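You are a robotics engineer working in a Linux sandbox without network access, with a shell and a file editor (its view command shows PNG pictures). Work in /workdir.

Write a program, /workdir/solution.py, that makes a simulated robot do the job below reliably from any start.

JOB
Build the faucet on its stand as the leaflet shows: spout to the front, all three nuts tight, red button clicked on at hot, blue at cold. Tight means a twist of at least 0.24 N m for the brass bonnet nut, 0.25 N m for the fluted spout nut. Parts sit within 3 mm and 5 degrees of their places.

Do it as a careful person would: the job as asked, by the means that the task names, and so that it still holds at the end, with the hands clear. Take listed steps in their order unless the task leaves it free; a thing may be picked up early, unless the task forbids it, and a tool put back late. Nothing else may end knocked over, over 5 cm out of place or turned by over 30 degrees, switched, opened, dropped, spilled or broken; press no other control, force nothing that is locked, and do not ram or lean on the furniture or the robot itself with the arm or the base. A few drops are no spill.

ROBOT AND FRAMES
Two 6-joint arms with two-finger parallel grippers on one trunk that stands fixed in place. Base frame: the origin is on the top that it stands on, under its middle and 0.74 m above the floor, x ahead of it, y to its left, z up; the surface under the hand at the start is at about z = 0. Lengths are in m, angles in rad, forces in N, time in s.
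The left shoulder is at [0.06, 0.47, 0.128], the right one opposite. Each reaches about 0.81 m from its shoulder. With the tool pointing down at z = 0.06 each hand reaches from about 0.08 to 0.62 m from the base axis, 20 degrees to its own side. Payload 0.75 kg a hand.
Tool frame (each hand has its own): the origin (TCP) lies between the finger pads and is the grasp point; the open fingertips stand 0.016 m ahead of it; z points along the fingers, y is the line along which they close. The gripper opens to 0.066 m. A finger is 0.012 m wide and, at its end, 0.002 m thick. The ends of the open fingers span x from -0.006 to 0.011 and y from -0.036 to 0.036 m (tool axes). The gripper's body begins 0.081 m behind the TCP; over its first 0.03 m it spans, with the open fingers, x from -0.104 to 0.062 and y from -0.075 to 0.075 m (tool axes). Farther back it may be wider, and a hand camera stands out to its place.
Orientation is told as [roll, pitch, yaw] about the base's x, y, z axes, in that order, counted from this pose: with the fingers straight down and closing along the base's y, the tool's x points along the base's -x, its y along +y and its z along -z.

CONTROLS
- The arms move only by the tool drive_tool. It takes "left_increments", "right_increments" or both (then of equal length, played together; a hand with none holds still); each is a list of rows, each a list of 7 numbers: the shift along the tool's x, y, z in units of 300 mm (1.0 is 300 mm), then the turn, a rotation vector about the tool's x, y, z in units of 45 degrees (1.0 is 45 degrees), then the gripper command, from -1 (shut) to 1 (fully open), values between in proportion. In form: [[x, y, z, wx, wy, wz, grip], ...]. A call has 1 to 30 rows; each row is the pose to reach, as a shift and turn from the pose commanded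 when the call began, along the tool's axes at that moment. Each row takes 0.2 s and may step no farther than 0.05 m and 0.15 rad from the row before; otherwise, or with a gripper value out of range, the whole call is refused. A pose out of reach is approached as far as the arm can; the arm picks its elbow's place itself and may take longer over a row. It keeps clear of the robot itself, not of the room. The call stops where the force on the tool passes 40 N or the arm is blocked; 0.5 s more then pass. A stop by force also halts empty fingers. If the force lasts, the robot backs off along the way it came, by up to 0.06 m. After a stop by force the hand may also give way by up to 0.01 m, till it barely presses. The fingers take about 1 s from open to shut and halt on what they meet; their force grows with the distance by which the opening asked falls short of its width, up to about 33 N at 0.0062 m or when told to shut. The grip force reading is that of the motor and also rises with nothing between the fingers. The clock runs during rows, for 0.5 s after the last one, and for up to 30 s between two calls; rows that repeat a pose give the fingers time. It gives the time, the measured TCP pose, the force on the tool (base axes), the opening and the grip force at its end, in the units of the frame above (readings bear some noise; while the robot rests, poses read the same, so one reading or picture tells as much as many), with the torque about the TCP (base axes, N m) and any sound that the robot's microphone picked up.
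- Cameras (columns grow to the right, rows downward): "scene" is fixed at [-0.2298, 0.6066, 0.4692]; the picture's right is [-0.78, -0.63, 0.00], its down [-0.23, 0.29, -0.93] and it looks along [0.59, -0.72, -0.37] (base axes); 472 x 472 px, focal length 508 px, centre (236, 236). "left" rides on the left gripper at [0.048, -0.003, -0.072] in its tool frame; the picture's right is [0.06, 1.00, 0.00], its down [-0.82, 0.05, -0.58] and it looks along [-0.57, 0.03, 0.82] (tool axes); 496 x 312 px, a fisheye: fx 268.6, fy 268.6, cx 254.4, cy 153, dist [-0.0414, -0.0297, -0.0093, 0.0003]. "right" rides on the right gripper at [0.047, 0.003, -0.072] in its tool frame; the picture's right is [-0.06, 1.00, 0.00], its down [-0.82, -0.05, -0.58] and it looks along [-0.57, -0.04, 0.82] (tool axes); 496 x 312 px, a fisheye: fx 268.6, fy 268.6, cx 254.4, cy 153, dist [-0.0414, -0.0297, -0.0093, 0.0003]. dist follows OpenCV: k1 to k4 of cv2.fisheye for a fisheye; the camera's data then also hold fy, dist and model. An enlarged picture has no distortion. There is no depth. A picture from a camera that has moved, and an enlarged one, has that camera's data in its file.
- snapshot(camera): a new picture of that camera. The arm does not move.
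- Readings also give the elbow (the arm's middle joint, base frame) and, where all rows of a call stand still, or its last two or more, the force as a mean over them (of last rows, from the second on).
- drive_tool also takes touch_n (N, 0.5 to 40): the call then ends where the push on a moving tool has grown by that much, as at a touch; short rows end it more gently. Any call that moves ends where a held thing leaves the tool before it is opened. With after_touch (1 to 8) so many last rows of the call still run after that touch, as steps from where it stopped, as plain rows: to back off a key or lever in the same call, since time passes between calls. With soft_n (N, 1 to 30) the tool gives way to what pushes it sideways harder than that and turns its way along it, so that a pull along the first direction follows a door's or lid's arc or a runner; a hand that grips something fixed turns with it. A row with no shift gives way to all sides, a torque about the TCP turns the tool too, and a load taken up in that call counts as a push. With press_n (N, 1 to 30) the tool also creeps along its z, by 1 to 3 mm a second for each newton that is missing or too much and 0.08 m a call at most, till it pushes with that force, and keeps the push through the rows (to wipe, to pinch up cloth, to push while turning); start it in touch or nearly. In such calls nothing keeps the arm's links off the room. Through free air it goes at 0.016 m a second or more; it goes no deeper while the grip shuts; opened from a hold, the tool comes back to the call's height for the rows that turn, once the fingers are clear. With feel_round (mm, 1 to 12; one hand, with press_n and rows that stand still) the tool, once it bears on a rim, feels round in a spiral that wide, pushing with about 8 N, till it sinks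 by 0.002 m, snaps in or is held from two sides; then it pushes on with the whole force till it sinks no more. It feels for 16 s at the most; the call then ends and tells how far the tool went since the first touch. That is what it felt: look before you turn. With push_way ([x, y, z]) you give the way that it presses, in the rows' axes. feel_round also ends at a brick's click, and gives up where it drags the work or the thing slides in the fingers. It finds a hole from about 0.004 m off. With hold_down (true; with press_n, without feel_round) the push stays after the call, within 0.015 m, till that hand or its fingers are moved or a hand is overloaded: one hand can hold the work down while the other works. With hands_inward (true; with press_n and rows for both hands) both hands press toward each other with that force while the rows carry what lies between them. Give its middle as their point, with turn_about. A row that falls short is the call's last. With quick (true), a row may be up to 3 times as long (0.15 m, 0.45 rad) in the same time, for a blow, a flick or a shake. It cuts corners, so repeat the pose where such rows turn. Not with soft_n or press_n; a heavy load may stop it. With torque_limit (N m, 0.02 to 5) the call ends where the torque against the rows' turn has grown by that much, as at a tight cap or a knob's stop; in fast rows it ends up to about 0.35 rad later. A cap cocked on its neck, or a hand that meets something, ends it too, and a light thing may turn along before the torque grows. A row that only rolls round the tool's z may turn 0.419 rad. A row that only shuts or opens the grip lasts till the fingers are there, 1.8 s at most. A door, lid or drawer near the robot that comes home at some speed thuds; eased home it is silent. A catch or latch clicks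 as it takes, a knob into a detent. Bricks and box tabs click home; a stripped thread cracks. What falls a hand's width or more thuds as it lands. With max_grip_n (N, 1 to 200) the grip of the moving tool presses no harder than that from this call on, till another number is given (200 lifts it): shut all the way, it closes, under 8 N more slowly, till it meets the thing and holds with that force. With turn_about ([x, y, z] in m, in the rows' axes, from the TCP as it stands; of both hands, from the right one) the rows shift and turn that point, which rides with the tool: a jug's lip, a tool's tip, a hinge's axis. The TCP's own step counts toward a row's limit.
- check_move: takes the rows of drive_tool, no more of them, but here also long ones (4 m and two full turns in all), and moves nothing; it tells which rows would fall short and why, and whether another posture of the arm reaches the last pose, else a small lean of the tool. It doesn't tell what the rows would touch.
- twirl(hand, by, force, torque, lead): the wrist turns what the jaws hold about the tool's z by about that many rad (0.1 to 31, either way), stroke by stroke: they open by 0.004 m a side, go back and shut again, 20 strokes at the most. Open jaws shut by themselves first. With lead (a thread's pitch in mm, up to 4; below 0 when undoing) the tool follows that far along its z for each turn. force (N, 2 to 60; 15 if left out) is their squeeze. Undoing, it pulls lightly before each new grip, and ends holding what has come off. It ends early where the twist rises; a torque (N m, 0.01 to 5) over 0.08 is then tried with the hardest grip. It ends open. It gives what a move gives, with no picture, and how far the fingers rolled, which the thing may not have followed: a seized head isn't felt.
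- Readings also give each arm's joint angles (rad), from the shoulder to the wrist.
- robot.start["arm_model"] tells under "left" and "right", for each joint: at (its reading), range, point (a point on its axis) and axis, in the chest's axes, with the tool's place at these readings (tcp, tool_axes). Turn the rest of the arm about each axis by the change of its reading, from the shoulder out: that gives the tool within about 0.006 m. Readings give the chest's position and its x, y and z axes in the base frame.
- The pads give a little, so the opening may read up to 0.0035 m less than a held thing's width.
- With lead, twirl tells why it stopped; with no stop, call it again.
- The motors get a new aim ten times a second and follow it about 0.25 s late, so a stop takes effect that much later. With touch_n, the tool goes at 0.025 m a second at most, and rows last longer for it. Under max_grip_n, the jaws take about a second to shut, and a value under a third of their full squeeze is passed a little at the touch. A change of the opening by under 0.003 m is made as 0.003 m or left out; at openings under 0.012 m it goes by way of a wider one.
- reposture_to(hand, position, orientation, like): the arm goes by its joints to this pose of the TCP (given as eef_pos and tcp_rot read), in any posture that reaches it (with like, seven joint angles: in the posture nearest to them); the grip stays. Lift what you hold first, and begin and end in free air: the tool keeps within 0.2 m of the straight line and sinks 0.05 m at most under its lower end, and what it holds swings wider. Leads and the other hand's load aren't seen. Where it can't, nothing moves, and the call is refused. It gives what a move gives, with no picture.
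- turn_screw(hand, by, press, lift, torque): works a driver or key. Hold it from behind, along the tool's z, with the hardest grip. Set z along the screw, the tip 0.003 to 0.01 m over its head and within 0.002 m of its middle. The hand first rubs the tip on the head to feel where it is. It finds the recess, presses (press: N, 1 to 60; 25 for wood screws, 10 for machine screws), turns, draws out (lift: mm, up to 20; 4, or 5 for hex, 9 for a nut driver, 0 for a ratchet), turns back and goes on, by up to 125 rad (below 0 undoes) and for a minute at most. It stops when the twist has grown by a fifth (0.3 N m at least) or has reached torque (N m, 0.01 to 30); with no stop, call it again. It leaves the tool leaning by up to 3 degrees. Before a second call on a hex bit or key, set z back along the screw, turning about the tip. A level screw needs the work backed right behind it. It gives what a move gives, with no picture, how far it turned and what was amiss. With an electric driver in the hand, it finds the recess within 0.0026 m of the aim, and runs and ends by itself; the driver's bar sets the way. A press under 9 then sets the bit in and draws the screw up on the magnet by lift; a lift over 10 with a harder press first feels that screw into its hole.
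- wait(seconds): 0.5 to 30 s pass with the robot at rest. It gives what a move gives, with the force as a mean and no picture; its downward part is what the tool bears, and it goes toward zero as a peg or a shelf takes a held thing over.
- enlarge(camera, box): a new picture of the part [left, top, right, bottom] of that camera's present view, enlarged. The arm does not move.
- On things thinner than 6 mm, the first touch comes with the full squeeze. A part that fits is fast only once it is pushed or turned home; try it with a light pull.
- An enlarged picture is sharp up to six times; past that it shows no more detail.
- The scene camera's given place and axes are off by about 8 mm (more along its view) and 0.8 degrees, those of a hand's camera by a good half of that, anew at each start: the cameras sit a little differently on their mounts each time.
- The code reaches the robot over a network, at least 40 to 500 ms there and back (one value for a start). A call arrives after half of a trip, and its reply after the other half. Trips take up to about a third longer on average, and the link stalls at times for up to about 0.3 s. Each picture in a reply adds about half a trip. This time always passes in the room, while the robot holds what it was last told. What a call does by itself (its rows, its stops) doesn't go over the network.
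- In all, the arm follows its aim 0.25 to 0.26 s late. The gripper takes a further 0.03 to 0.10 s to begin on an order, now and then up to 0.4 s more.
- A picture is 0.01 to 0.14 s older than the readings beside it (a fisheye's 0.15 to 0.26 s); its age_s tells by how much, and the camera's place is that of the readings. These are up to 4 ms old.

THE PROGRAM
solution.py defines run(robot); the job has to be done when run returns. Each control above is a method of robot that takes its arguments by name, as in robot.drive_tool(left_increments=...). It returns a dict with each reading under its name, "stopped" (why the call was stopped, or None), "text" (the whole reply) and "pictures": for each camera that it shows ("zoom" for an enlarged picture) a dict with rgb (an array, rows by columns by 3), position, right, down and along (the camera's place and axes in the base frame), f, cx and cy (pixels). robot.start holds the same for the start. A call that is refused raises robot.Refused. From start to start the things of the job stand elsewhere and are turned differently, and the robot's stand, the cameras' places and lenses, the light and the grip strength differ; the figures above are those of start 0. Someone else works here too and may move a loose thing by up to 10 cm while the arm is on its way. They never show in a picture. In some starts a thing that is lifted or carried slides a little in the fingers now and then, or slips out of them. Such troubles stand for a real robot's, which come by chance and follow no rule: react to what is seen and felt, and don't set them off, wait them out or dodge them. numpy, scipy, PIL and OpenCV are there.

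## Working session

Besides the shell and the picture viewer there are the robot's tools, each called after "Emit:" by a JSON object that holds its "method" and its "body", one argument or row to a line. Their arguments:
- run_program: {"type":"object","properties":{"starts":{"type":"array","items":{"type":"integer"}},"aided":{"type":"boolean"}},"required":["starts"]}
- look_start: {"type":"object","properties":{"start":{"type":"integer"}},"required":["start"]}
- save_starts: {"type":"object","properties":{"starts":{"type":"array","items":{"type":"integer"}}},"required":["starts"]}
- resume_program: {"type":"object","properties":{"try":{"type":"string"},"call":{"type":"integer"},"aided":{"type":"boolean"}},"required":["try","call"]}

Start 0 reads:
time: 0.0
left_eef_pos: [0.3494, 0.0599, 0.2462]
left_tcp_rot: [0.012, 0.009, -0.001]
left_wrist_force: [1.6, -0.8, 0.1]
left_moment: [0.02, 0.0, 0.0]
left_width: 0.066
left_grasp_force: 0.0
left_joint angles: [0.956, 0.639, 0.0, 0.548, 0.0, 1.97, 0.953]
left_elbow: [0.1911, 0.2851, 0.333]
right_eef_pos: [0.3066, -0.1778, 0.2881]
right_tcp_rot: [-0.009, 0.007, 0.002]
right_wrist_force: [0.7, 0.6, 0.2]
right_moment: [-0.01, 0.03, 0.03]
right_width: 0.066
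right_grasp_force: 0.1
right_joint angles: [0.871, 0.112, 0.0, 1.229, 0.0, 1.813, 0.869]
right_elbow: [0.1201, -0.3992, 0.419]
chest position: [0.0003, 0.0001, 0.1281]
chest axes: [[1.0, -0.0002, 0.0], [0.0002, 1.0, 0.0], [0.0, 0.0, 1.0]]
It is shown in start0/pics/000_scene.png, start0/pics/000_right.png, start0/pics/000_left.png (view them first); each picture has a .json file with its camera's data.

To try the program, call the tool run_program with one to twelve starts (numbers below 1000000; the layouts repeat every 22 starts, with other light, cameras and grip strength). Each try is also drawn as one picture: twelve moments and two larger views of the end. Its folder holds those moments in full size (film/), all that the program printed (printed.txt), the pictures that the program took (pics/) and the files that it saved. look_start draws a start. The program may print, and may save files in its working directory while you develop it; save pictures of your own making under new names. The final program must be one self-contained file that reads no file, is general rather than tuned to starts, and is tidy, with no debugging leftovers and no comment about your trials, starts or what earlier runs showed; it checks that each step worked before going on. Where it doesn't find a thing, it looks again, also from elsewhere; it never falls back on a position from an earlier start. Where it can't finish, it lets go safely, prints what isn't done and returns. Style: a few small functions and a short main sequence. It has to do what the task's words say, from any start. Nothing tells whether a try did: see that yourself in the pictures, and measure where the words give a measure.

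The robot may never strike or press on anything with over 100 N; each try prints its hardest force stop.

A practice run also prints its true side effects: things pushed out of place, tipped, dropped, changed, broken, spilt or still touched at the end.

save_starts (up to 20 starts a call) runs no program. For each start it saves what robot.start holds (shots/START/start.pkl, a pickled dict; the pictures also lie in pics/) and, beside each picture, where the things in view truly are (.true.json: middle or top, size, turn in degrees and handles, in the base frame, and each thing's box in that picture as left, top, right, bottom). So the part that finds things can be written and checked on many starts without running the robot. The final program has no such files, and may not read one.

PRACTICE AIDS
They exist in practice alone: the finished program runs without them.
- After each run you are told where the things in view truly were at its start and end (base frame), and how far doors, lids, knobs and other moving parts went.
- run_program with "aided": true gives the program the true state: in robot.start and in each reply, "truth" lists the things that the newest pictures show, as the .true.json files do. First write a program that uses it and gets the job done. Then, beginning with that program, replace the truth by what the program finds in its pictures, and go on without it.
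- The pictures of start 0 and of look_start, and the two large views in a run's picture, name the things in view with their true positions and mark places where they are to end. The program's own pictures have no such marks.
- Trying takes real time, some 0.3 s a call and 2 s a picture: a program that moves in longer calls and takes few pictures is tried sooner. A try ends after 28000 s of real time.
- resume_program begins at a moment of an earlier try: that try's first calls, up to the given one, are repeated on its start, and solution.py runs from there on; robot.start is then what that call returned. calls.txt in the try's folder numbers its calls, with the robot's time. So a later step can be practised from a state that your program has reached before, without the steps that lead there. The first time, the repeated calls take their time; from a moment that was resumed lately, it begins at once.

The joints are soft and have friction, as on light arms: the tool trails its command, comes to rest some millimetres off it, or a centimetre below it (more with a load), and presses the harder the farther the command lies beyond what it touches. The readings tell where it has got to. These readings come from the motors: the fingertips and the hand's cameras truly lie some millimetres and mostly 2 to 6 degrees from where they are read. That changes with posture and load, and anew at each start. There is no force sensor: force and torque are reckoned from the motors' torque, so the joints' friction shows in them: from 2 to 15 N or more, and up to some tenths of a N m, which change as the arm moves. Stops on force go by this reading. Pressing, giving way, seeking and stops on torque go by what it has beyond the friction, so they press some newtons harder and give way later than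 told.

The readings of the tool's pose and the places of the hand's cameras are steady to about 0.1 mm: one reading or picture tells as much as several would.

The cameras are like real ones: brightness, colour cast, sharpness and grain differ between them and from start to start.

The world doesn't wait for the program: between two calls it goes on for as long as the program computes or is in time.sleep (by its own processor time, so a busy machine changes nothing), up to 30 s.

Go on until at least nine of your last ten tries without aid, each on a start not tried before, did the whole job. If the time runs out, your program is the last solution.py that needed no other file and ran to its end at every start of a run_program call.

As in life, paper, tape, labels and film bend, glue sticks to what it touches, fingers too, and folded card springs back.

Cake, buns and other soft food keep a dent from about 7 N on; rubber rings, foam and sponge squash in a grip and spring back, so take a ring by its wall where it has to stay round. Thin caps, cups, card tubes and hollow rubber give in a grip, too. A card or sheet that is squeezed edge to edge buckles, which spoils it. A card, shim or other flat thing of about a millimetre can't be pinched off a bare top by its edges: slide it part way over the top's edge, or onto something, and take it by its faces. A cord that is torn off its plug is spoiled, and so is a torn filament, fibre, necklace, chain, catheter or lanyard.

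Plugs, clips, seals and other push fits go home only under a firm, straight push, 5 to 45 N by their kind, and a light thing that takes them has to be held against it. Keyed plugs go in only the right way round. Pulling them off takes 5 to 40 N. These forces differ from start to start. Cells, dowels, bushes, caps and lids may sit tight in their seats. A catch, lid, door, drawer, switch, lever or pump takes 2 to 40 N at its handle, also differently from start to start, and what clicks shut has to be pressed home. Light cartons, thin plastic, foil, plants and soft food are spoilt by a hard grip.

```bash
cd /workdir; ls -laR . | head -100; nproc; free -g; python3 -c "import sys, numpy, scipy, cv2, PIL; print(sys.version, numpy.__version__, scipy.__version__, cv2.__version__, PIL.__version__)"
```

```text
.:
total 16
drwxr-xr-x  4 agent agent 4096 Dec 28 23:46 .
drwxr-xr-x 22 root  root  4096 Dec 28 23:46 ..
drwxr-xr-x  2 agent agent 4096 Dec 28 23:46 pics
drwxr-xr-x  3 agent agent 4096 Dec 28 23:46 start0

./pics:
total 8
drwxr-xr-x 2 agent agent 4096 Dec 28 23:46 .
drwxr-xr-x 4 agent agent 4096 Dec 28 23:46 ..

./start0:
total 12
drwxr-xr-x 3 agent agent 4096 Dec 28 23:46 .
drwxr-xr-x 4 agent agent 4096 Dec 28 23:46 ..
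drwxr-xr-x 2 agent agent 4096 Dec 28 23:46 pics

./start0/pics:
total 844
drwxr-xr-x 2 agent agent   4096 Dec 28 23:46 .
drwxr-xr-x 3 agent agent   4096 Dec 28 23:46 ..
-rw-r--r-- 1 agent agent    272 Jan  1  1970 000_left.json
-rw-r--r-- 1 agent agent 253414 Jan  1  1970 000_left.png
-rw-r--r-- 1 agent agent    279 Jan  1  1970 000_right.json
-rw-r--r-- 1 agent agent 247217 Jan  1  1970 000_right.png
-rw-r--r-- 1 agent agent    199 Jan  1  1970 000_scene.json
-rw-r--r-- 1 agent agent 338738 Jan  1  1970 000_scene.png
2
               total        used        free      shared  buff/cache   available
Mem:               3           0           3           0           0           3
Swap:              0           0           0
3.13.15 (main, Aug  5 2026, 12:25:43) [GCC 15.3.0] 2.3.5 1.16.1 4.12.0 12.3.0
```

View /workdir/start0/pics/000_scene.png

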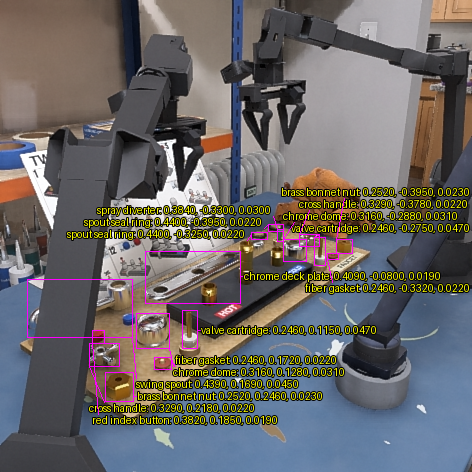

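View /workdir/start0/pics/000_right.png

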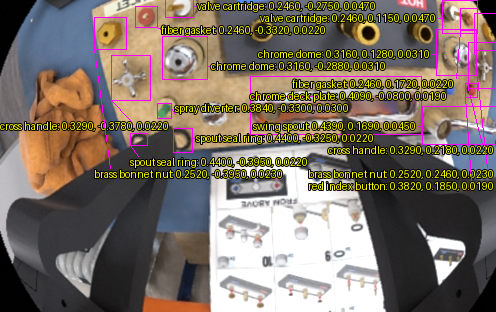

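View /workdir/start0/pics/000_left.png

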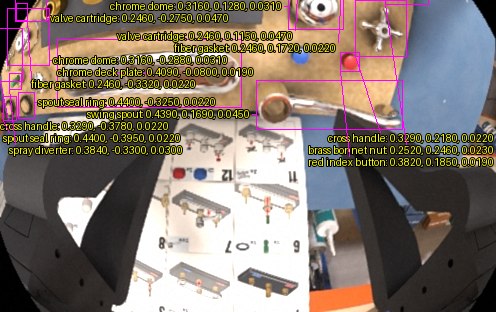

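Emit:
{"method": "save_starts", "body": {
  "starts": [0,1,2,3,4,5,6,7,8,9,10,11,12,13,14,15,16,17,18,19]
}}

```text
shots/0: start.pkl, pics/000_scene.true.json, pics/000_right.true.json, pics/000_left.true.json
shots/1: start.pkl, pics/000_scene.true.json, pics/000_right.true.json, pics/000_left.true.json
shots/2: start.pkl, pics/000_scene.true.json, pics/000_right.true.json, pics/000_left.true.json
shots/3: start.pkl, pics/000_scene.true.json, pics/000_right.true.json, pics/000_left.true.json
shots/4: start.pkl, pics/000_scene.true.json, pics/000_right.true.json, pics/000_left.true.json
shots/5: start.pkl, pics/000_scene.true.json, pics/000_right.true.json, pics/000_left.true.json
shots/6: start.pkl, pics/000_scene.true.json, pics/000_right.true.json, pics/000_left.true.json
shots/7: start.pkl, pics/000_scene.true.json, pics/000_right.true.json, pics/000_left.true.json
shots/8: start.pkl, pics/000_scene.true.json, pics/000_right.true.json, pics/000_left.true.json
shots/9: start.pkl, pics/000_scene.true.json, pics/000_right.true.json, pics/000_left.true.json
shots/10: start.pkl, pics/000_scene.true.json, pics/000_right.true.json, pics/000_left.true.json
shots/11: start.pkl, pics/000_scene.true.json, pics/000_right.true.json, pics/000_left.true.json
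shots/12: start.pkl, pics/000_scene.true.json, pics/000_right.true.json, pics/000_left.true.json
shots/13: start.pkl, pics/000_scene.true.json, pics/000_right.true.json, pics/000_left.true.json
shots/14: start.pkl, pics/000_scene.true.json, pics/000_right.true.json, pics/000_left.true.json
shots/15: start.pkl, pics/000_scene.true.json, pics/000_right.true.json, pics/000_left.true.json
shots/16: start.pkl, pics/000_scene.true.json, pics/000_right.true.json, pics/000_left.true.json
shots/17: start.pkl, pics/000_scene.true.json, pics/000_right.true.json, pics/000_left.true.json
shots/18: start.pkl, pics/000_scene.true.json, pics/000_right.true.json, pics/000_left.true.json
shots/19: start.pkl, pics/000_scene.true.json, pics/000_right.true.json, pics/000_left.true.json
```

```bash
cd /workdir; cat start0/pics/*.json; ls -R shots | head -30
```

```text
{"position": [0.3026, 0.0557, 0.3175], "right": [-0.058, 0.9982, 0.012], "down": [0.8221, 0.041, 0.5679], "along": [0.5664, 0.0429, -0.823], "f": 268.6, "cx": 254.4, "cy": 153.0, "fy": 268.6, "dist": [-0.0414, -0.0297, -0.0093, 0.0003], "model": "fisheye", "age_s": 0.185}{"position": [0.2592, -0.1751, 0.3598], "right": [0.0585, 0.9982, -0.0109], "down": [0.8214, -0.0419, 0.5689], "along": [0.5675, -0.0421, -0.8223], "f": 268.6, "cx": 254.4, "cy": 153.0, "fy": 268.6, "dist": [-0.0414, -0.0297, -0.0093, 0.0003], "model": "fisheye", "age_s": 0.182}{"position": [-0.2298, 0.6066, 0.4692], "right": [-0.7755, -0.6314, 0.0], "down": [-0.233, 0.2862, -0.9294], "along": [0.5868, -0.7207, -0.3691], "f": 507.8, "cx": 236.0, "cy": 236.0, "age_s": 0.075}shots:
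0
1
10
11
12
13
14
15
16
17
18
19
2
3
4
5
6
7
8
9

shots/0:
pics
start.pkl

shots/0/pics:
000_left.json
000_left.png
000_left.true.json
```

```bash
cd /workdir; cat shots/0/pics/000_scene.true.json; echo; python3 -c "
import pickle
s=pickle.load(open('shots/0/start.pkl','rb'))
for k,v in s.items():
    if k=='pictures':
        for c,p in v.items(): print(c,{a:(b if a!='rgb' else b.shape) for a,b in p.items()})
    else: print(k,repr(v))
"
```

```text
{"time_s": 0.0, "things": [{"name": "chrome deck plate", "centre": [0.409, -0.08, 0.019], "size": [0.26, 0.056, 0.014], "yaw": -90.0, "tilt": 0, "foot_top_z": [0.012, 0.026], "box": [145, 251, 240, 303]}, {"name": "valve cartridge", "centre": [0.246, 0.115, 0.047], "size": [0.024, 0.024, 0.07], "yaw": -90.0, "tilt": 0, "foot_top_z": [0.012, 0.082], "box": [182, 310, 197, 348]}, {"name": "fiber gasket", "centre": [0.246, 0.172, 0.022], "size": [0.025, 0.025, 0.003], "yaw": -90.0, "tilt": 0, "foot_top_z": [0.02, 0.023], "box": [154, 357, 171, 369]}, {"name": "chrome dome", "centre": [0.316, 0.128, 0.031], "size": [0.05, 0.05, 0.038], "yaw": -90.0, "tilt": 0, "foot_top_z": [0.012, 0.05], "box": [136, 313, 169, 348]}, {"name": "cross handle", "centre": [0.329, 0.218, 0.022], "size": [0.062, 0.062, 0.02], "yaw": -90.0, "tilt": 0, "foot_top_z": [0.012, 0.032], "box": [89, 343, 119, 366]}, {"name": "spout seal ring", "centre": [0.44, -0.325, 0.022], "size": [0.039, 0.039, 0.004], "yaw": -90.0, "tilt": 0, "foot_top_z": [0.02, 0.024], "box": [251, 232, 267, 239]}, {"name": "valve cartridge", "centre": [0.246, -0.275, 0.047], "size": [0.024, 0.024, 0.07], "yaw": -90.0, "tilt": 0, "foot_top_z": [0.012, 0.082], "box": [314, 237, 325, 265]}, {"name": "fiber gasket", "centre": [0.246, -0.332, 0.022], "size": [0.025, 0.025, 0.003], "yaw":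 -90.0, "tilt": 0, "foot_top_z": [0.02, 0.023], "box": [327, 253, 338, 259]}, {"name": "chrome dome", "centre": [0.316, -0.288, 0.031], "size": [0.05, 0.05, 0.038], "yaw": -90.0, "tilt": 0, "foot_top_z": [0.012, 0.05], "box": [283, 239, 306, 261]}, {"name": "cross handle", "centre": [0.329, -0.378, 0.022], "size": [0.062, 0.062, 0.02], "yaw": -90.0, "tilt": 0, "foot_top_z": [0.012, 0.032], "box": [299, 234, 319, 246]}, {"name": "spout seal ring", "centre": [0.44, -0.395, 0.022], "size": [0.039, 0.039, 0.004], "yaw": -90.0, "tilt": 0, "foot_top_z": [0.02, 0.024], "box": [268, 224, 283, 231]}, {"name": "swing spout", "centre": [0.439, 0.169, 0.045], "size": [0.04, 0.192, 0.072], "yaw": -180.0, "tilt": 3, "foot_top_z": [0.003, 0.086], "box": [27, 279, 132, 337]}, {"name": "spray diverter", "centre": [0.384, -0.33, 0.03], "size": [0.013, 0.013, 0.036], "yaw": -90.0, "tilt": 0, "foot_top_z": [0.012, 0.048], "box": [277, 229, 283, 241]}, {"name": "brass bonnet nut", "centre": [0.252, 0.246, 0.023], "size": [0.032, 0.037, 0.022], "yaw": -22.0, "tilt": 0, "foot_top_z": [0.012, 0.034], "box": [105, 372, 133, 401]}, {"name": "red index button", "centre": [0.382, 0.185, 0.019], "size": [0.021, 0.021, 0.014], "yaw": -90.0, "tilt": 0, "foot_top_z": [0.012, 0.026], "box": [92, 330, 104, 343]}, {"name": "brass bonnet nut", "centre": [0.252, -0.395, 0.023], "size": [0.032, 0.037, 0.022], "yaw": -90.0, "tilt": 0, "foot_top_z": [0.012, 0.034], "box": [336, 239, 352, 253]}]}
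stopped None
text 'time: 0.0\nleft_eef_pos: [0.3494, 0.0599, 0.2462]\nleft_tcp_rot: [0.012, 0.009, -0.001]\nleft_wrist_force: [1.6, -0.8, 0.1]\nleft_moment: [0.02, 0.0, 0.0]\nleft_width: 0.066\nleft_grasp_force: 0.0\nleft_joint angles: [0.956, 0.639, 0.0, 0.548, 0.0, 1.97, 0.953]\nleft_elbow: [0.1911, 0.2851, 0.333]\nright_eef_pos: [0.3066, -0.1778, 0.2881]\nright_tcp_rot: [-0.009, 0.007, 0.002]\nright_wrist_force: [0.7, 0.6, 0.2]\nright_moment: [-0.01, 0.03, 0.03]\nright_width: 0.066\nright_grasp_force: 0.1\nright_joint angles: [0.871, 0.112, 0.0, 1.229, 0.0, 1.813, 0.869]\nright_elbow: [0.1201, -0.3992, 0.419]\nchest position: [0.0003, 0.0001, 0.1281]\nchest axes: [[1.0, -0.0002, 0.0], [0.0002, 1.0, 0.0], [0.0, 0.0, 1.0]]'
time 0.0
left_eef_pos [0.3494, 0.0599, 0.2462]
left_tcp_rot [0.012, 0.009, -0.001]
left_wrist_force [1.6, -0.8, 0.1]
left_moment [0.02, 0.0, 0.0]
left_width 0.066
left_grasp_force 0.0
left_joint angles [0.956, 0.639, 0.0, 0.548, 0.0, 1.97, 0.953]
left_elbow [0.1911, 0.2851, 0.333]
right_eef_pos [0.3066, -0.1778, 0.2881]
right_tcp_rot [-0.009, 0.007, 0.002]
right_wrist_force [0.7, 0.6, 0.2]
right_moment [-0.01, 0.03, 0.03]
right_width 0.066
right_grasp_force 0.1
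right_joint angles [0.871, 0.112, 0.0, 1.229, 0.0, 1.813, 0.869]
right_elbow [0.1201, -0.3992, 0.419]
chest position [0.0003, 0.0001, 0.1281]
chest axes [[1.0, -0.0002, 0.0], [0.0002, 1.0, 0.0], [0.0, 0.0, 1.0]]
scene {'position': array([-0.2298,  0.6066,  0.4692]), 'right': array([-0.7755, -0.6314,  0.    ]), 'down': array([-0.233 ,  0.2862, -0.9294]), 'along': array([ 0.5868, -0.7207, -0.3691]), 'f': 507.8, 'cx': 236.0, 'cy': 236.0, 'age_s': 0.075, 'rgb': (472, 472, 3)}
right {'position': array([ 0.2592, -0.1751,  0.3598]), 'right': array([ 0.0585,  0.9982, -0.0109]), 'down': array([ 0.8214, -0.0419,  0.5689]), 'along': array([ 0.5675, -0.0421, -0.8223]), 'f': 268.6, 'cx': 254.4, 'cy': 153.0, 'fy': 268.6, 'dist': array([-0.0414, -0.0297, -0.0093,  0.0003]), 'model': 'fisheye', 'age_s': 0.182, 'rgb': (312, 496, 3)}
left {'position': array([0.3026, 0.0557, 0.3175]), 'right': array([-0.058 ,  0.9982,  0.012 ]), 'down': array([0.8221, 0.041 , 0.5679]), 'along': array([ 0.5664,  0.0429, -0.823 ]), 'f': 268.6, 'cx': 254.4, 'cy': 153.0, 'fy': 268.6, 'dist': array([-0.0414, -0.0297, -0.0093,  0.0003]), 'model': 'fisheye', 'age_s': 0.185, 'rgb': (312, 496, 3)}
arm_model {'left': {'at': [0.95592, 0.63879, 0.0, 0.54734, 0.00017, 1.97083, 0.9533], 'range': [[-3.05433, 3.05433], [-1.81514, 1.22173], [0.0, 0.0], [0.03491, 3.10669], [-3.05433, 3.05433], [-1.8326, 2.19911], [-3.05433, 3.05433]], 'point': [[0.06, 0.47, -0.048], [0.06, 0.47, 0.0], [0.06, 0.47, 0.0], [0.1908, 0.2848, 0.2054], [0.2977, 0.1334, 0.2804], [0.3512, 0.0577, 0.3179], [0.3502, 0.059, 0.2132]], 'axis': [[0.0, 0.0, -1.0], [0.8168, 0.5769, 0.0], [0.0, 0.0, 0.0], [0.8168, 0.5769, 0.0], [-0.5348, 0.7572, -0.3752], [0.8168, 0.5769, -0.0001], [0.009, -0.0125, 0.9999]], 'slides': [False, False, False, False, False, False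, False], 'tcp': [0.3495, 0.0602, 0.1182], 'tool_axes': [[-1.0, 0.0018, 0.0082], [0.0019, 0.9999, 0.0125], [-0.0082, 0.0125, -0.9999]]}, 'right': {'at': [0.8704, 0.11222, 0.0, 1.22871, 0.0, 1.81287, 0.86848], 'range': [[-3.05433, 3.05433], [-1.81514, 1.22173], [0.0, 0.0], [0.03491, 3.10669], [-3.05433, 3.05433], [-1.8326, 2.19911], [-3.05433, 3.05433]], 'point': [[0.06, -0.47, -0.048], [0.06, -0.47, 0.0], [0.06, -0.47, 0.0], [0.1198, -0.3991, 0.2915], [0.2453, -0.2502, 0.3371], [0.308, -0.1757, 0.3599], [0.3072, -0.1767, 0.2551]], 'axis': [[0.0, 0.0, 1.0], [-0.7646, 0.6445, 0.0], [0.0, 0.0, 0.0], [-0.7646, 0.6445, 0.0], [0.6275, 0.7445, 0.2279], [-0.7646, 0.6445, 0.0], [-0.0078, -0.0093, -0.9999]], 'slides': [False, False, False, False, False, False, False], 'tcp': [0.3066, -0.1776, 0.1601], 'tool_axes': [[-1.0, -0.0012, 0.007], [-0.0012, 1.0, -0.0093], [-0.007, -0.0093, -0.9999]]}}
```

```bash
cd /workdir; python3 -c "
import json,glob
for s in range(20):
    T={}
    for c in ['scene','left','right']:
        for t in json.load(open(f'shots/{s}/pics/000_{c}.true.json'))['things']:
            T[(t['name'],tuple(t['centre']))]=t
    if s<4:
      print('START',s)
      for k in sorted(T): 
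        t=T[k]; print('  ',{a:b for a,b in t.items() if a!='box'})
    else:
      print(s,[(k[0],k[1],T[k]['yaw']) for k in sorted(T) if k[0] in('chrome deck plate','swing spout','spray diverter')])
"
```

```text
START 0
   {'name': 'brass bonnet nut', 'centre': [0.252, -0.395, 0.023], 'size': [0.032, 0.037, 0.022], 'yaw': -90.0, 'tilt': 0, 'foot_top_z': [0.012, 0.034]}
   {'name': 'brass bonnet nut', 'centre': [0.252, 0.246, 0.023], 'size': [0.032, 0.037, 0.022], 'yaw': -22.0, 'tilt': 0, 'foot_top_z': [0.012, 0.034]}
   {'name': 'chrome deck plate', 'centre': [0.409, -0.08, 0.019], 'size': [0.26, 0.056, 0.014], 'yaw': -90.0, 'tilt': 0, 'foot_top_z': [0.012, 0.026]}
   {'name': 'chrome dome', 'centre': [0.316, -0.288, 0.031], 'size': [0.05, 0.05, 0.038], 'yaw': -90.0, 'tilt': 0, 'foot_top_z': [0.012, 0.05]}
   {'name': 'chrome dome', 'centre': [0.316, 0.128, 0.031], 'size': [0.05, 0.05, 0.038], 'yaw': -90.0, 'tilt': 0, 'foot_top_z': [0.012, 0.05]}
   {'name': 'cross handle', 'centre': [0.329, -0.378, 0.022], 'size': [0.062, 0.062, 0.02], 'yaw': -90.0, 'tilt': 0, 'foot_top_z': [0.012, 0.032]}
   {'name': 'cross handle', 'centre': [0.329, 0.218, 0.022], 'size': [0.062, 0.062, 0.02], 'yaw': -90.0, 'tilt': 0, 'foot_top_z': [0.012, 0.032]}
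   {'name': 'fiber gasket', 'centre': [0.246, -0.332, 0.022], 'size': [0.025, 0.025, 0.003], 'yaw': -90.0, 'tilt': 0, 'foot_top_z': [0.02, 0.023]}
   {'name': 'fiber gasket', 'centre': [0.246, 0.172, 0.022], 'size': [0.025, 0.025, 0.003], 'yaw': -90.0, 'tilt': 0, 'foot_top_z': [0.02, 0.023]}
   {'name': 'red index button', 'centre': [0.382, 0.185, 0.019], 'size': [0.021, 0.021, 0.014], 'yaw': -90.0, 'tilt': 0, 'foot_top_z': [0.012, 0.026]}
   {'name': 'spout seal ring', 'centre': [0.44, -0.395, 0.022], 'size': [0.039, 0.039, 0.004], 'yaw': -90.0, 'tilt': 0, 'foot_top_z': [0.02, 0.024]}
   {'name': 'spout seal ring', 'centre': [0.44, -0.325, 0.022], 'size': [0.039, 0.039, 0.004], 'yaw': -90.0, 'tilt': 0, 'foot_top_z': [0.02, 0.024]}
   {'name': 'spray diverter', 'centre': [0.384, -0.33, 0.03], 'size': [0.013, 0.013, 0.036], 'yaw': -90.0, 'tilt': 0, 'foot_top_z': [0.012, 0.048]}
   {'name': 'swing spout', 'centre': [0.439, 0.169, 0.045], 'size': [0.04, 0.192, 0.072], 'yaw': -180.0, 'tilt': 3, 'foot_top_z': [0.003, 0.086]}
   {'name': 'valve cartridge', 'centre': [0.246, -0.275, 0.047], 'size': [0.024, 0.024, 0.07], 'yaw': -90.0, 'tilt': 0, 'foot_top_z': [0.012, 0.082]}
   {'name': 'valve cartridge', 'centre': [0.246, 0.115, 0.047], 'size': [0.024, 0.024, 0.07], 'yaw': -90.0, 'tilt': 0, 'foot_top_z': [0.012, 0.082]}
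START 1
   {'name': 'brass bonnet nut', 'centre': [0.252, -0.395, 0.023], 'size': [0.032, 0.037, 0.022], 'yaw': -90.0, 'tilt': 0, 'foot_top_z': [0.012, 0.034]}
   {'name': 'brass bonnet nut', 'centre': [0.252, 0.235, 0.023], 'size': [0.032, 0.037, 0.022], 'yaw': -90.0, 'tilt': 0, 'foot_top_z': [0.012, 0.034]}
   {'name': 'chrome deck plate', 'centre': [0.409, -0.08, 0.019], 'size': [0.26, 0.056, 0.014], 'yaw': -90.0, 'tilt': 0, 'foot_top_z': [0.012, 0.026]}
   {'name': 'chrome dome', 'centre': [0.316, -0.288, 0.031], 'size': [0.05, 0.05, 0.038], 'yaw': -90.0, 'tilt': 0, 'foot_top_z': [0.012, 0.05]}
   {'name': 'chrome dome', 'centre': [0.316, 0.128, 0.031], 'size': [0.05, 0.05, 0.038], 'yaw': -90.0, 'tilt': 0, 'foot_top_z': [0.012, 0.05]}
   {'name': 'cross handle', 'centre': [0.185, 0.241, 0.012], 'size': [0.062, 0.062, 0.02], 'yaw': 115.0, 'tilt': 12, 'foot_top_z': [-0.004, 0.029]}
   {'name': 'cross handle', 'centre': [0.329, -0.378, 0.022], 'size': [0.062, 0.062, 0.02], 'yaw': -90.0, 'tilt': 0, 'foot_top_z': [0.012, 0.032]}
   {'name': 'fiber gasket', 'centre': [0.246, -0.332, 0.022], 'size': [0.025, 0.025, 0.003], 'yaw': -90.0, 'tilt': 0, 'foot_top_z': [0.02, 0.023]}
   {'name': 'fiber gasket', 'centre': [0.246, 0.172, 0.022], 'size': [0.025, 0.025, 0.003], 'yaw': -90.0, 'tilt': 0, 'foot_top_z': [0.02, 0.023]}
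   {'name': 'red index button', 'centre': [0.389, 0.179, 0.019], 'size': [0.021, 0.021, 0.014], 'yaw': 138.0, 'tilt': 0, 'foot_top_z': [0.012, 0.026]}
   {'name': 'spout seal ring', 'centre': [0.44, -0.395, 0.022], 'size': [0.039, 0.039, 0.004], 'yaw': -90.0, 'tilt': 0, 'foot_top_z': [0.02, 0.024]}
   {'name': 'spout seal ring', 'centre': [0.44, -0.325, 0.022], 'size': [0.039, 0.039, 0.004], 'yaw': -90.0, 'tilt': 0, 'foot_top_z': [0.02, 0.024]}
   {'name': 'spray diverter', 'centre': [0.382, -0.391, 0.03], 'size': [0.013, 0.013, 0.036], 'yaw': 60.0, 'tilt': 0, 'foot_top_z': [0.012, 0.048]}
   {'name': 'swing spout', 'centre': [0.439, 0.169, 0.045], 'size': [0.04, 0.192, 0.072], 'yaw': -180.0, 'tilt': 3, 'foot_top_z': [0.003, 0.086]}
   {'name': 'valve cartridge', 'centre': [0.246, -0.275, 0.047], 'size': [0.024, 0.024, 0.07], 'yaw': -90.0, 'tilt': 0, 'foot_top_z': [0.012, 0.082]}
   {'name': 'valve cartridge', 'centre': [0.246, 0.115, 0.047], 'size': [0.024, 0.024, 0.07], 'yaw': -90.0, 'tilt': 0, 'foot_top_z': [0.012, 0.082]}
START 2
   {'name': 'brass bonnet nut', 'centre': [0.348, 0.242, 0.023], 'size': [0.032, 0.037, 0.022], 'yaw': 44.0, 'tilt': 0, 'foot_top_z': [0.012, 0.034]}
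   {'name': 'brass bonnet nut', 'centre': [0.352, -0.395, 0.023], 'size': [0.032, 0.037, 0.022], 'yaw': -90.0, 'tilt': 0, 'foot_top_z': [0.012, 0.034]}
   {'name': 'chrome deck plate', 'centre': [0.509, -0.08, 0.019], 'size': [0.26, 0.056, 0.014], 'yaw': -90.0, 'tilt': 0, 'foot_top_z': [0.012, 0.026]}
   {'name': 'chrome dome', 'centre': [0.416, -0.288, 0.031], 'size': [0.05, 0.05, 0.038], 'yaw': -90.0, 'tilt': 0, 'foot_top_z': [0.012, 0.05]}
   {'name': 'chrome dome', 'centre': [0.416, 0.128, 0.031], 'size': [0.05, 0.05, 0.038], 'yaw': -90.0, 'tilt': 0, 'foot_top_z': [0.012, 0.05]}
   {'name': 'cross handle', 'centre': [0.277, 0.137, 0.01], 'size': [0.062, 0.062, 0.02], 'yaw': 45.0, 'tilt': 0, 'foot_top_z': [0.0, 0.02]}
   {'name': 'cross handle', 'centre': [0.435, -0.404, 0.022], 'size': [0.062, 0.062, 0.02], 'yaw': 153.0, 'tilt': 0, 'foot_top_z': [0.012, 0.032]}
   {'name': 'fiber gasket', 'centre': [0.346, -0.332, 0.022], 'size': [0.025, 0.025, 0.003], 'yaw': -90.0, 'tilt': 0, 'foot_top_z': [0.02, 0.023]}
   {'name': 'fiber gasket', 'centre': [0.346, 0.172, 0.022], 'size': [0.025, 0.025, 0.003], 'yaw': -90.0, 'tilt': 0, 'foot_top_z': [0.02, 0.023]}
   {'name': 'red index button', 'centre': [0.482, 0.185, 0.019], 'size': [0.021, 0.021, 0.014], 'yaw': -90.0, 'tilt': 0, 'foot_top_z': [0.012, 0.026]}
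   {'name': 'spout seal ring', 'centre': [0.54, -0.395, 0.022], 'size': [0.039, 0.039, 0.004], 'yaw': -90.0, 'tilt': 0, 'foot_top_z': [0.02, 0.024]}
   {'name': 'spout seal ring', 'centre': [0.54, -0.325, 0.022], 'size': [0.039, 0.039, 0.004], 'yaw': -90.0, 'tilt': 0, 'foot_top_z': [0.02, 0.024]}
   {'name': 'spray diverter', 'centre': [0.581, -0.4, 0.018], 'size': [0.013, 0.013, 0.036], 'yaw': 70.0, 'tilt': 0, 'foot_top_z': [0.0, 0.036]}
   {'name': 'swing spout', 'centre': [0.539, 0.169, 0.045], 'size': [0.04, 0.192, 0.072], 'yaw': -180.0, 'tilt': 3, 'foot_top_z': [0.003, 0.086]}
   {'name': 'valve cartridge', 'centre': [0.346, -0.275, 0.047], 'size': [0.024, 0.024, 0.07], 'yaw': -90.0, 'tilt': 0, 'foot_top_z': [0.012, 0.082]}
   {'name': 'valve cartridge', 'centre': [0.346, 0.115, 0.047], 'size': [0.024, 0.024, 0.07], 'yaw': -90.0, 'tilt': 0, 'foot_top_z': [0.012, 0.082]}
START 3
   {'name': 'brass bonnet nut', 'centre': [0.252, -0.395, 0.023], 'size': [0.032, 0.037, 0.022], 'yaw': -90.0, 'tilt': 0, 'foot_top_z': [0.012, 0.034]}
   {'name': 'brass bonnet nut', 'centre': [0.252, 0.235, 0.023], 'size': [0.032, 0.037, 0.022], 'yaw': -90.0, 'tilt': 0, 'foot_top_z': [0.012, 0.034]}
   {'name': 'chrome deck plate', 'centre': [0.409, -0.08, 0.019], 'size': [0.26, 0.056, 0.014], 'yaw': -90.0, 'tilt': 0, 'foot_top_z': [0.012, 0.026]}
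   {'name': 'chrome dome', 'centre': [0.316, -0.288, 0.031], 'size': [0.05, 0.05, 0.038], 'yaw': -90.0, 'tilt': 0, 'foot_top_z': [0.012, 0.05]}
   {'name': 'chrome dome', 'centre': [0.316, 0.128, 0.031], 'size': [0.05, 0.05, 0.038], 'yaw': -90.0, 'tilt': 0, 'foot_top_z': [0.012, 0.05]}
   {'name': 'cross handle', 'centre': [0.174, 0.233, 0.011], 'size': [0.062, 0.062, 0.02], 'yaw': -105.0, 'tilt': 8, 'foot_top_z': [-0.003, 0.026]}
   {'name': 'cross handle', 'centre': [0.329, -0.378, 0.022], 'size': [0.062, 0.062, 0.02], 'yaw': -90.0, 'tilt': 0, 'foot_top_z': [0.012, 0.032]}
   {'name': 'fiber gasket', 'centre': [0.246, -0.332, 0.022], 'size': [0.025, 0.025, 0.003], 'yaw': -90.0, 'tilt': 0, 'foot_top_z': [0.02, 0.023]}
   {'name': 'fiber gasket', 'centre': [0.246, 0.172, 0.022], 'size': [0.025, 0.025, 0.003], 'yaw': -90.0, 'tilt': 0, 'foot_top_z': [0.02, 0.023]}
   {'name': 'red index button', 'centre': [0.382, 0.185, 0.019], 'size': [0.021, 0.021, 0.014], 'yaw': -90.0, 'tilt': 0, 'foot_top_z': [0.012, 0.026]}
   {'name': 'spout seal ring', 'centre': [0.44, -0.395, 0.022], 'size': [0.039, 0.039, 0.004], 'yaw': -90.0, 'tilt': 0, 'foot_top_z': [0.02, 0.024]}
   {'name': 'spout seal ring', 'centre': [0.44, -0.325, 0.022], 'size': [0.039, 0.039, 0.004], 'yaw': -90.0, 'tilt': 0, 'foot_top_z': [0.02, 0.024]}
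   {'name': 'spray diverter', 'centre': [0.386, -0.437, 0.018], 'size': [0.013, 0.013, 0.036], 'yaw': -50.0, 'tilt': 0, 'foot_top_z': [0.0, 0.036]}
   {'name': 'swing spout', 'centre': [0.439, 0.169, 0.045], 'size': [0.04, 0.192, 0.072], 'yaw': -180.0, 'tilt': 3, 'foot_top_z': [0.003, 0.086]}
   {'name': 'valve cartridge', 'centre': [0.246, -0.275, 0.047], 'size': [0.024, 0.024, 0.07], 'yaw': -90.0, 'tilt': 0, 'foot_top_z': [0.012, 0.082]}
   {'name': 'valve cartridge', 'centre': [0.246, 0.115, 0.047], 'size': [0.024, 0.024, 0.07], 'yaw': -90.0, 'tilt': 0, 'foot_top_z': [0.012, 0.082]}
4 [('chrome deck plate', (0.509, -0.08, 0.019), -90.0), ('spray diverter', (0.463, -0.319, 0.03), -89.0), ('swing spout', (0.539, 0.169, 0.045), -180.0)]
5 [('chrome deck plate', (0.509, -0.08, 0.019), -90.0), ('spray diverter', (0.577, -0.443, 0.018), 10.0), ('swing spout', (0.539, 0.169, 0.045), -180.0)]
6 [('chrome deck plate', (0.409, -0.08, 0.019), -90.0), ('spray diverter', (0.384, -0.33, 0.03), -90.0), ('swing spout', (0.439, 0.169, 0.045), -180.0)]
7 [('chrome deck plate', (0.509, -0.08, 0.019), -90.0), ('spray diverter', (0.582, -0.397, 0.018), 16.0), ('swing spout', (0.539, 0.169, 0.045), -180.0)]
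8 [('chrome deck plate', (0.409, -0.08, 0.019), -90.0), ('spray diverter', (0.332, -0.344, 0.03), -135.0), ('swing spout', (0.439, 0.169, 0.045), -180.0)]
9 [('chrome deck plate', (0.509, -0.08, 0.019), -90.0), ('spray diverter', (0.484, -0.33, 0.03), -90.0), ('swing spout', (0.539, 0.169, 0.045), -180.0)]
10 [('chrome deck plate', (0.409, -0.08, 0.019), -90.0), ('spray diverter', (0.483, -0.423, 0.018), -177.0), ('swing spout', (0.439, 0.169, 0.045), -180.0)]
11 [('chrome deck plate', (0.509, -0.08, 0.019), -90.0), ('spray diverter', (0.428, -0.343, 0.03), -82.0), ('swing spout', (0.539, 0.169, 0.045), -180.0)]
12 [('chrome deck plate', (0.409, -0.08, 0.019), -90.0), ('spray diverter', (0.472, -0.443, 0.018), 170.0), ('swing spout', (0.439, 0.169, 0.045), -180.0)]
13 [('chrome deck plate', (0.409, -0.08, 0.019), -90.0), ('spray diverter', (0.423, -0.356, 0.018), -124.0), ('swing spout', (0.439, 0.169, 0.045), -180.0)]
14 [('chrome deck plate', (0.509, -0.08, 0.019), -90.0), ('spray diverter', (0.473, -0.445, 0.018), 13.0), ('swing spout', (0.539, 0.169, 0.045), -180.0)]
15 [('chrome deck plate', (0.409, -0.08, 0.019), -90.0), ('spray diverter', (0.483, -0.42, 0.018), -102.0), ('swing spout', (0.439, 0.169, 0.045), -180.0)]
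16 [('chrome deck plate', (0.509, -0.08, 0.019), -90.0), ('spray diverter', (0.484, -0.33, 0.03), -90.0), ('swing spout', (0.539, 0.169, 0.045), -180.0)]
17 [('chrome deck plate', (0.409, -0.08, 0.019), -90.0), ('spray diverter', (0.384, -0.33, 0.03), -90.0), ('swing spout', (0.439, 0.169, 0.045), -180.0)]
18 [('chrome deck plate', (0.409, -0.08, 0.019), -90.0), ('spray diverter', (0.416, -0.442, 0.018), 42.0), ('swing spout', (0.439, 0.169, 0.045), -180.0)]
19 [('chrome deck plate', (0.409, -0.08, 0.019), -90.0), ('spray diverter', (0.384, -0.33, 0.03), -90.0), ('swing spout', (0.439, 0.169, 0.045), -180.0)]
```

```bash
cd /workdir; mkdir -p v; python3 -c "
from PIL import Image
import numpy as np
ims=[Image.open(f'shots/{s}/pics/000_scene.png') for s in range(12)]
W=Image.new('RGB',(472*4,472*3))
for i,m in enumerate(ims): W.paste(m,(472*(i%4),472*(i//4)))
W.save('v/a.png')
"
```

```text
(no output)
```

View /workdir/v/a.png

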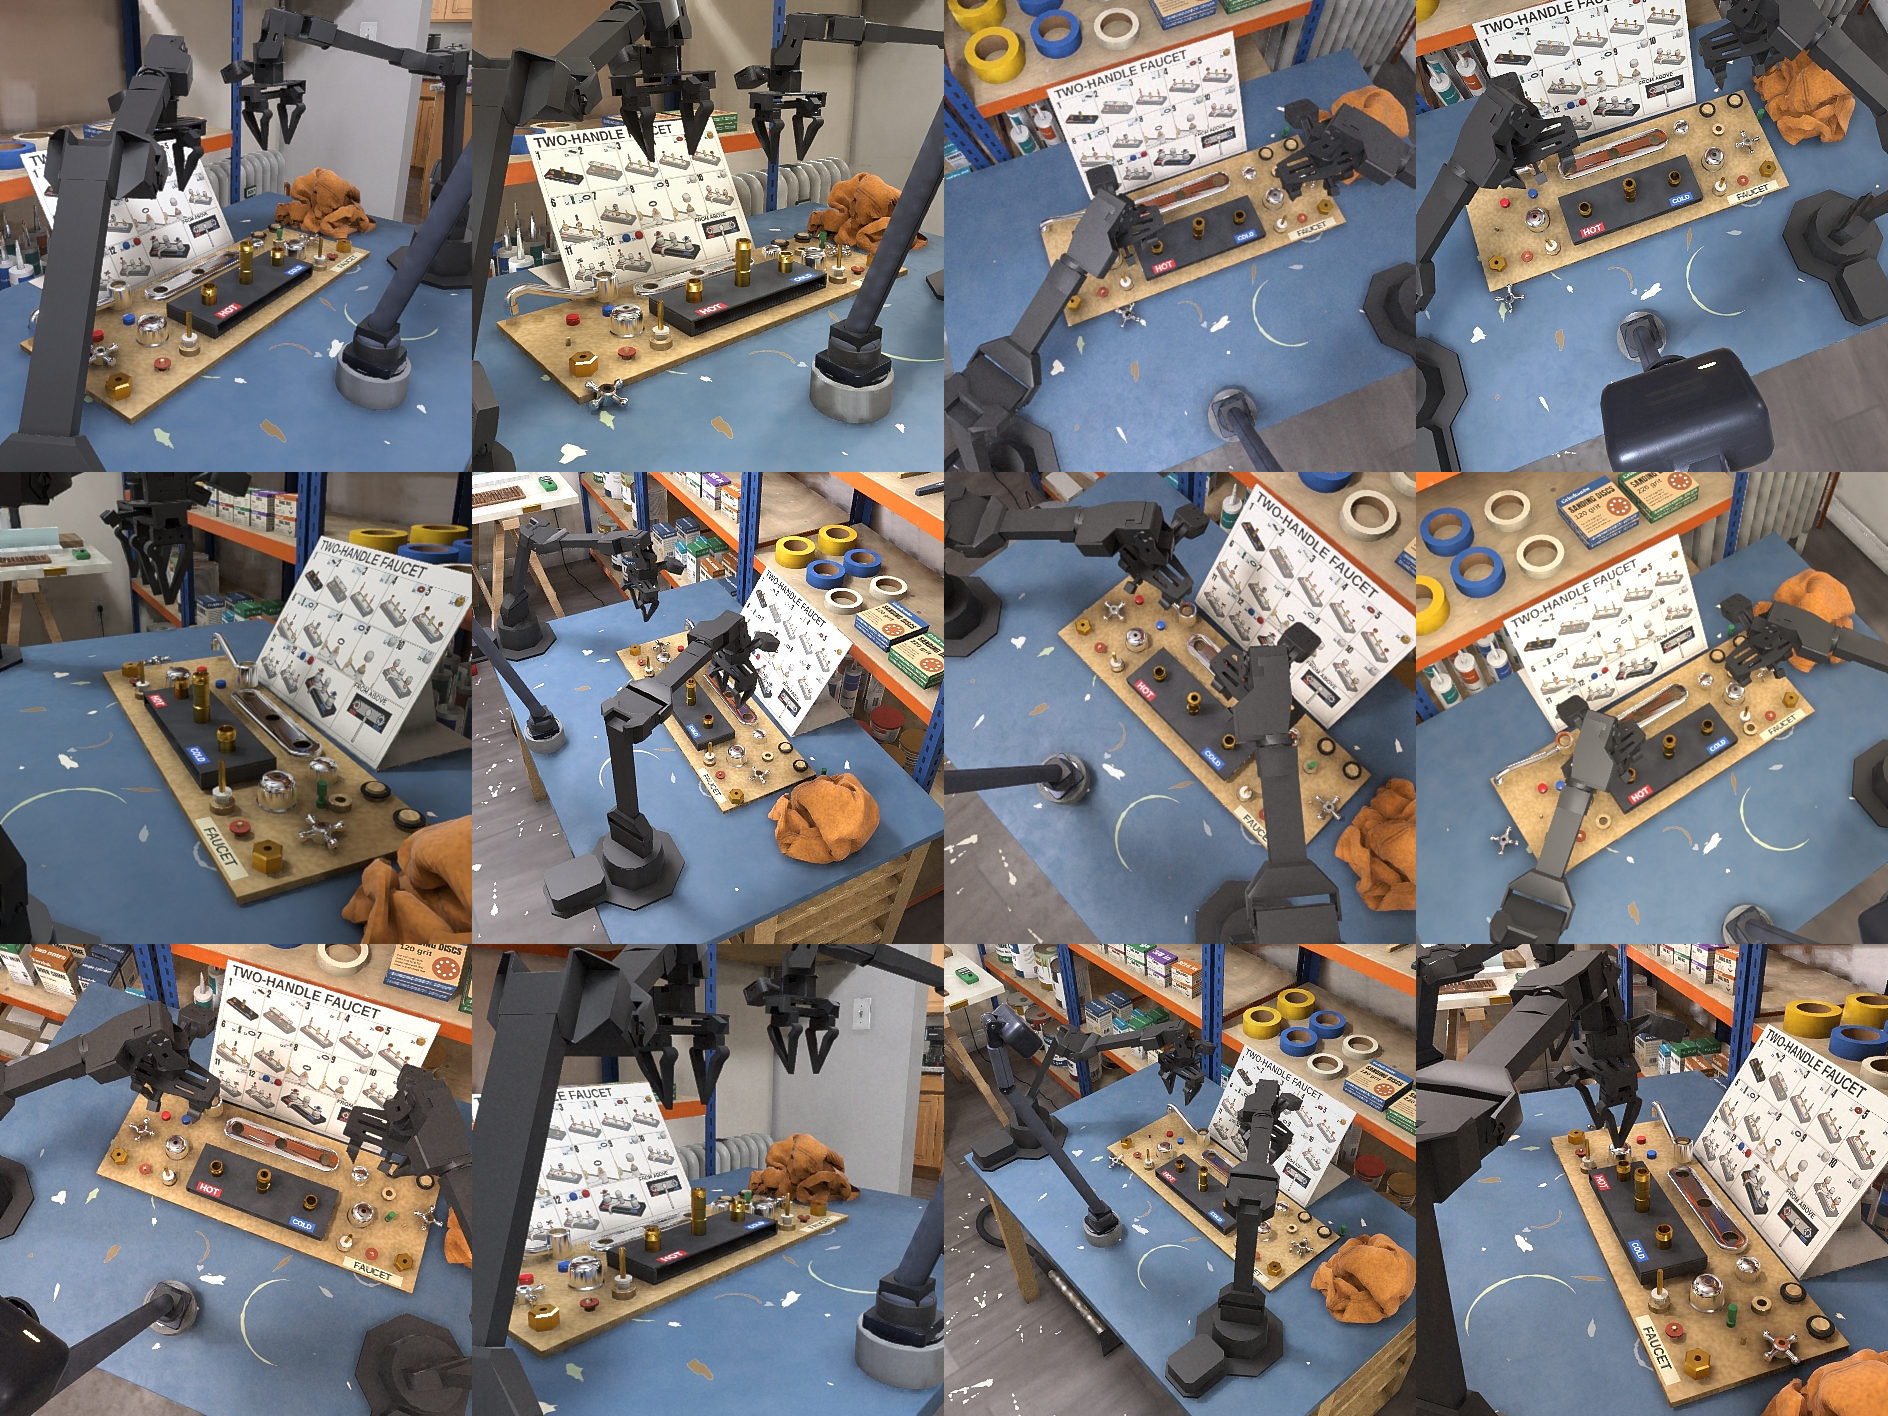

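Emit:
{"method": "save_starts", "body": {
  "starts": [20,21,22,23,24,25,26,27,44,45]
}}

```text
shots/20: start.pkl, pics/000_scene.true.json, pics/000_right.true.json, pics/000_left.true.json
shots/21: start.pkl, pics/000_scene.true.json, pics/000_right.true.json, pics/000_left.true.json
shots/22: start.pkl, pics/000_scene.true.json, pics/000_right.true.json, pics/000_left.true.json
shots/23: start.pkl, pics/000_scene.true.json, pics/000_right.true.json, pics/000_left.true.json
shots/24: start.pkl, pics/000_scene.true.json, pics/000_right.true.json, pics/000_left.true.json
shots/25: start.pkl, pics/000_scene.true.json, pics/000_right.true.json, pics/000_left.true.json
shots/26: start.pkl, pics/000_scene.true.json, pics/000_right.true.json, pics/000_left.true.json
shots/27: start.pkl, pics/000_scene.true.json, pics/000_right.true.json, pics/000_left.true.json
shots/44: start.pkl, pics/000_scene.true.json, pics/000_right.true.json, pics/000_left.true.json
shots/45: start.pkl, pics/000_scene.true.json, pics/000_right.true.json, pics/000_left.true.json
```

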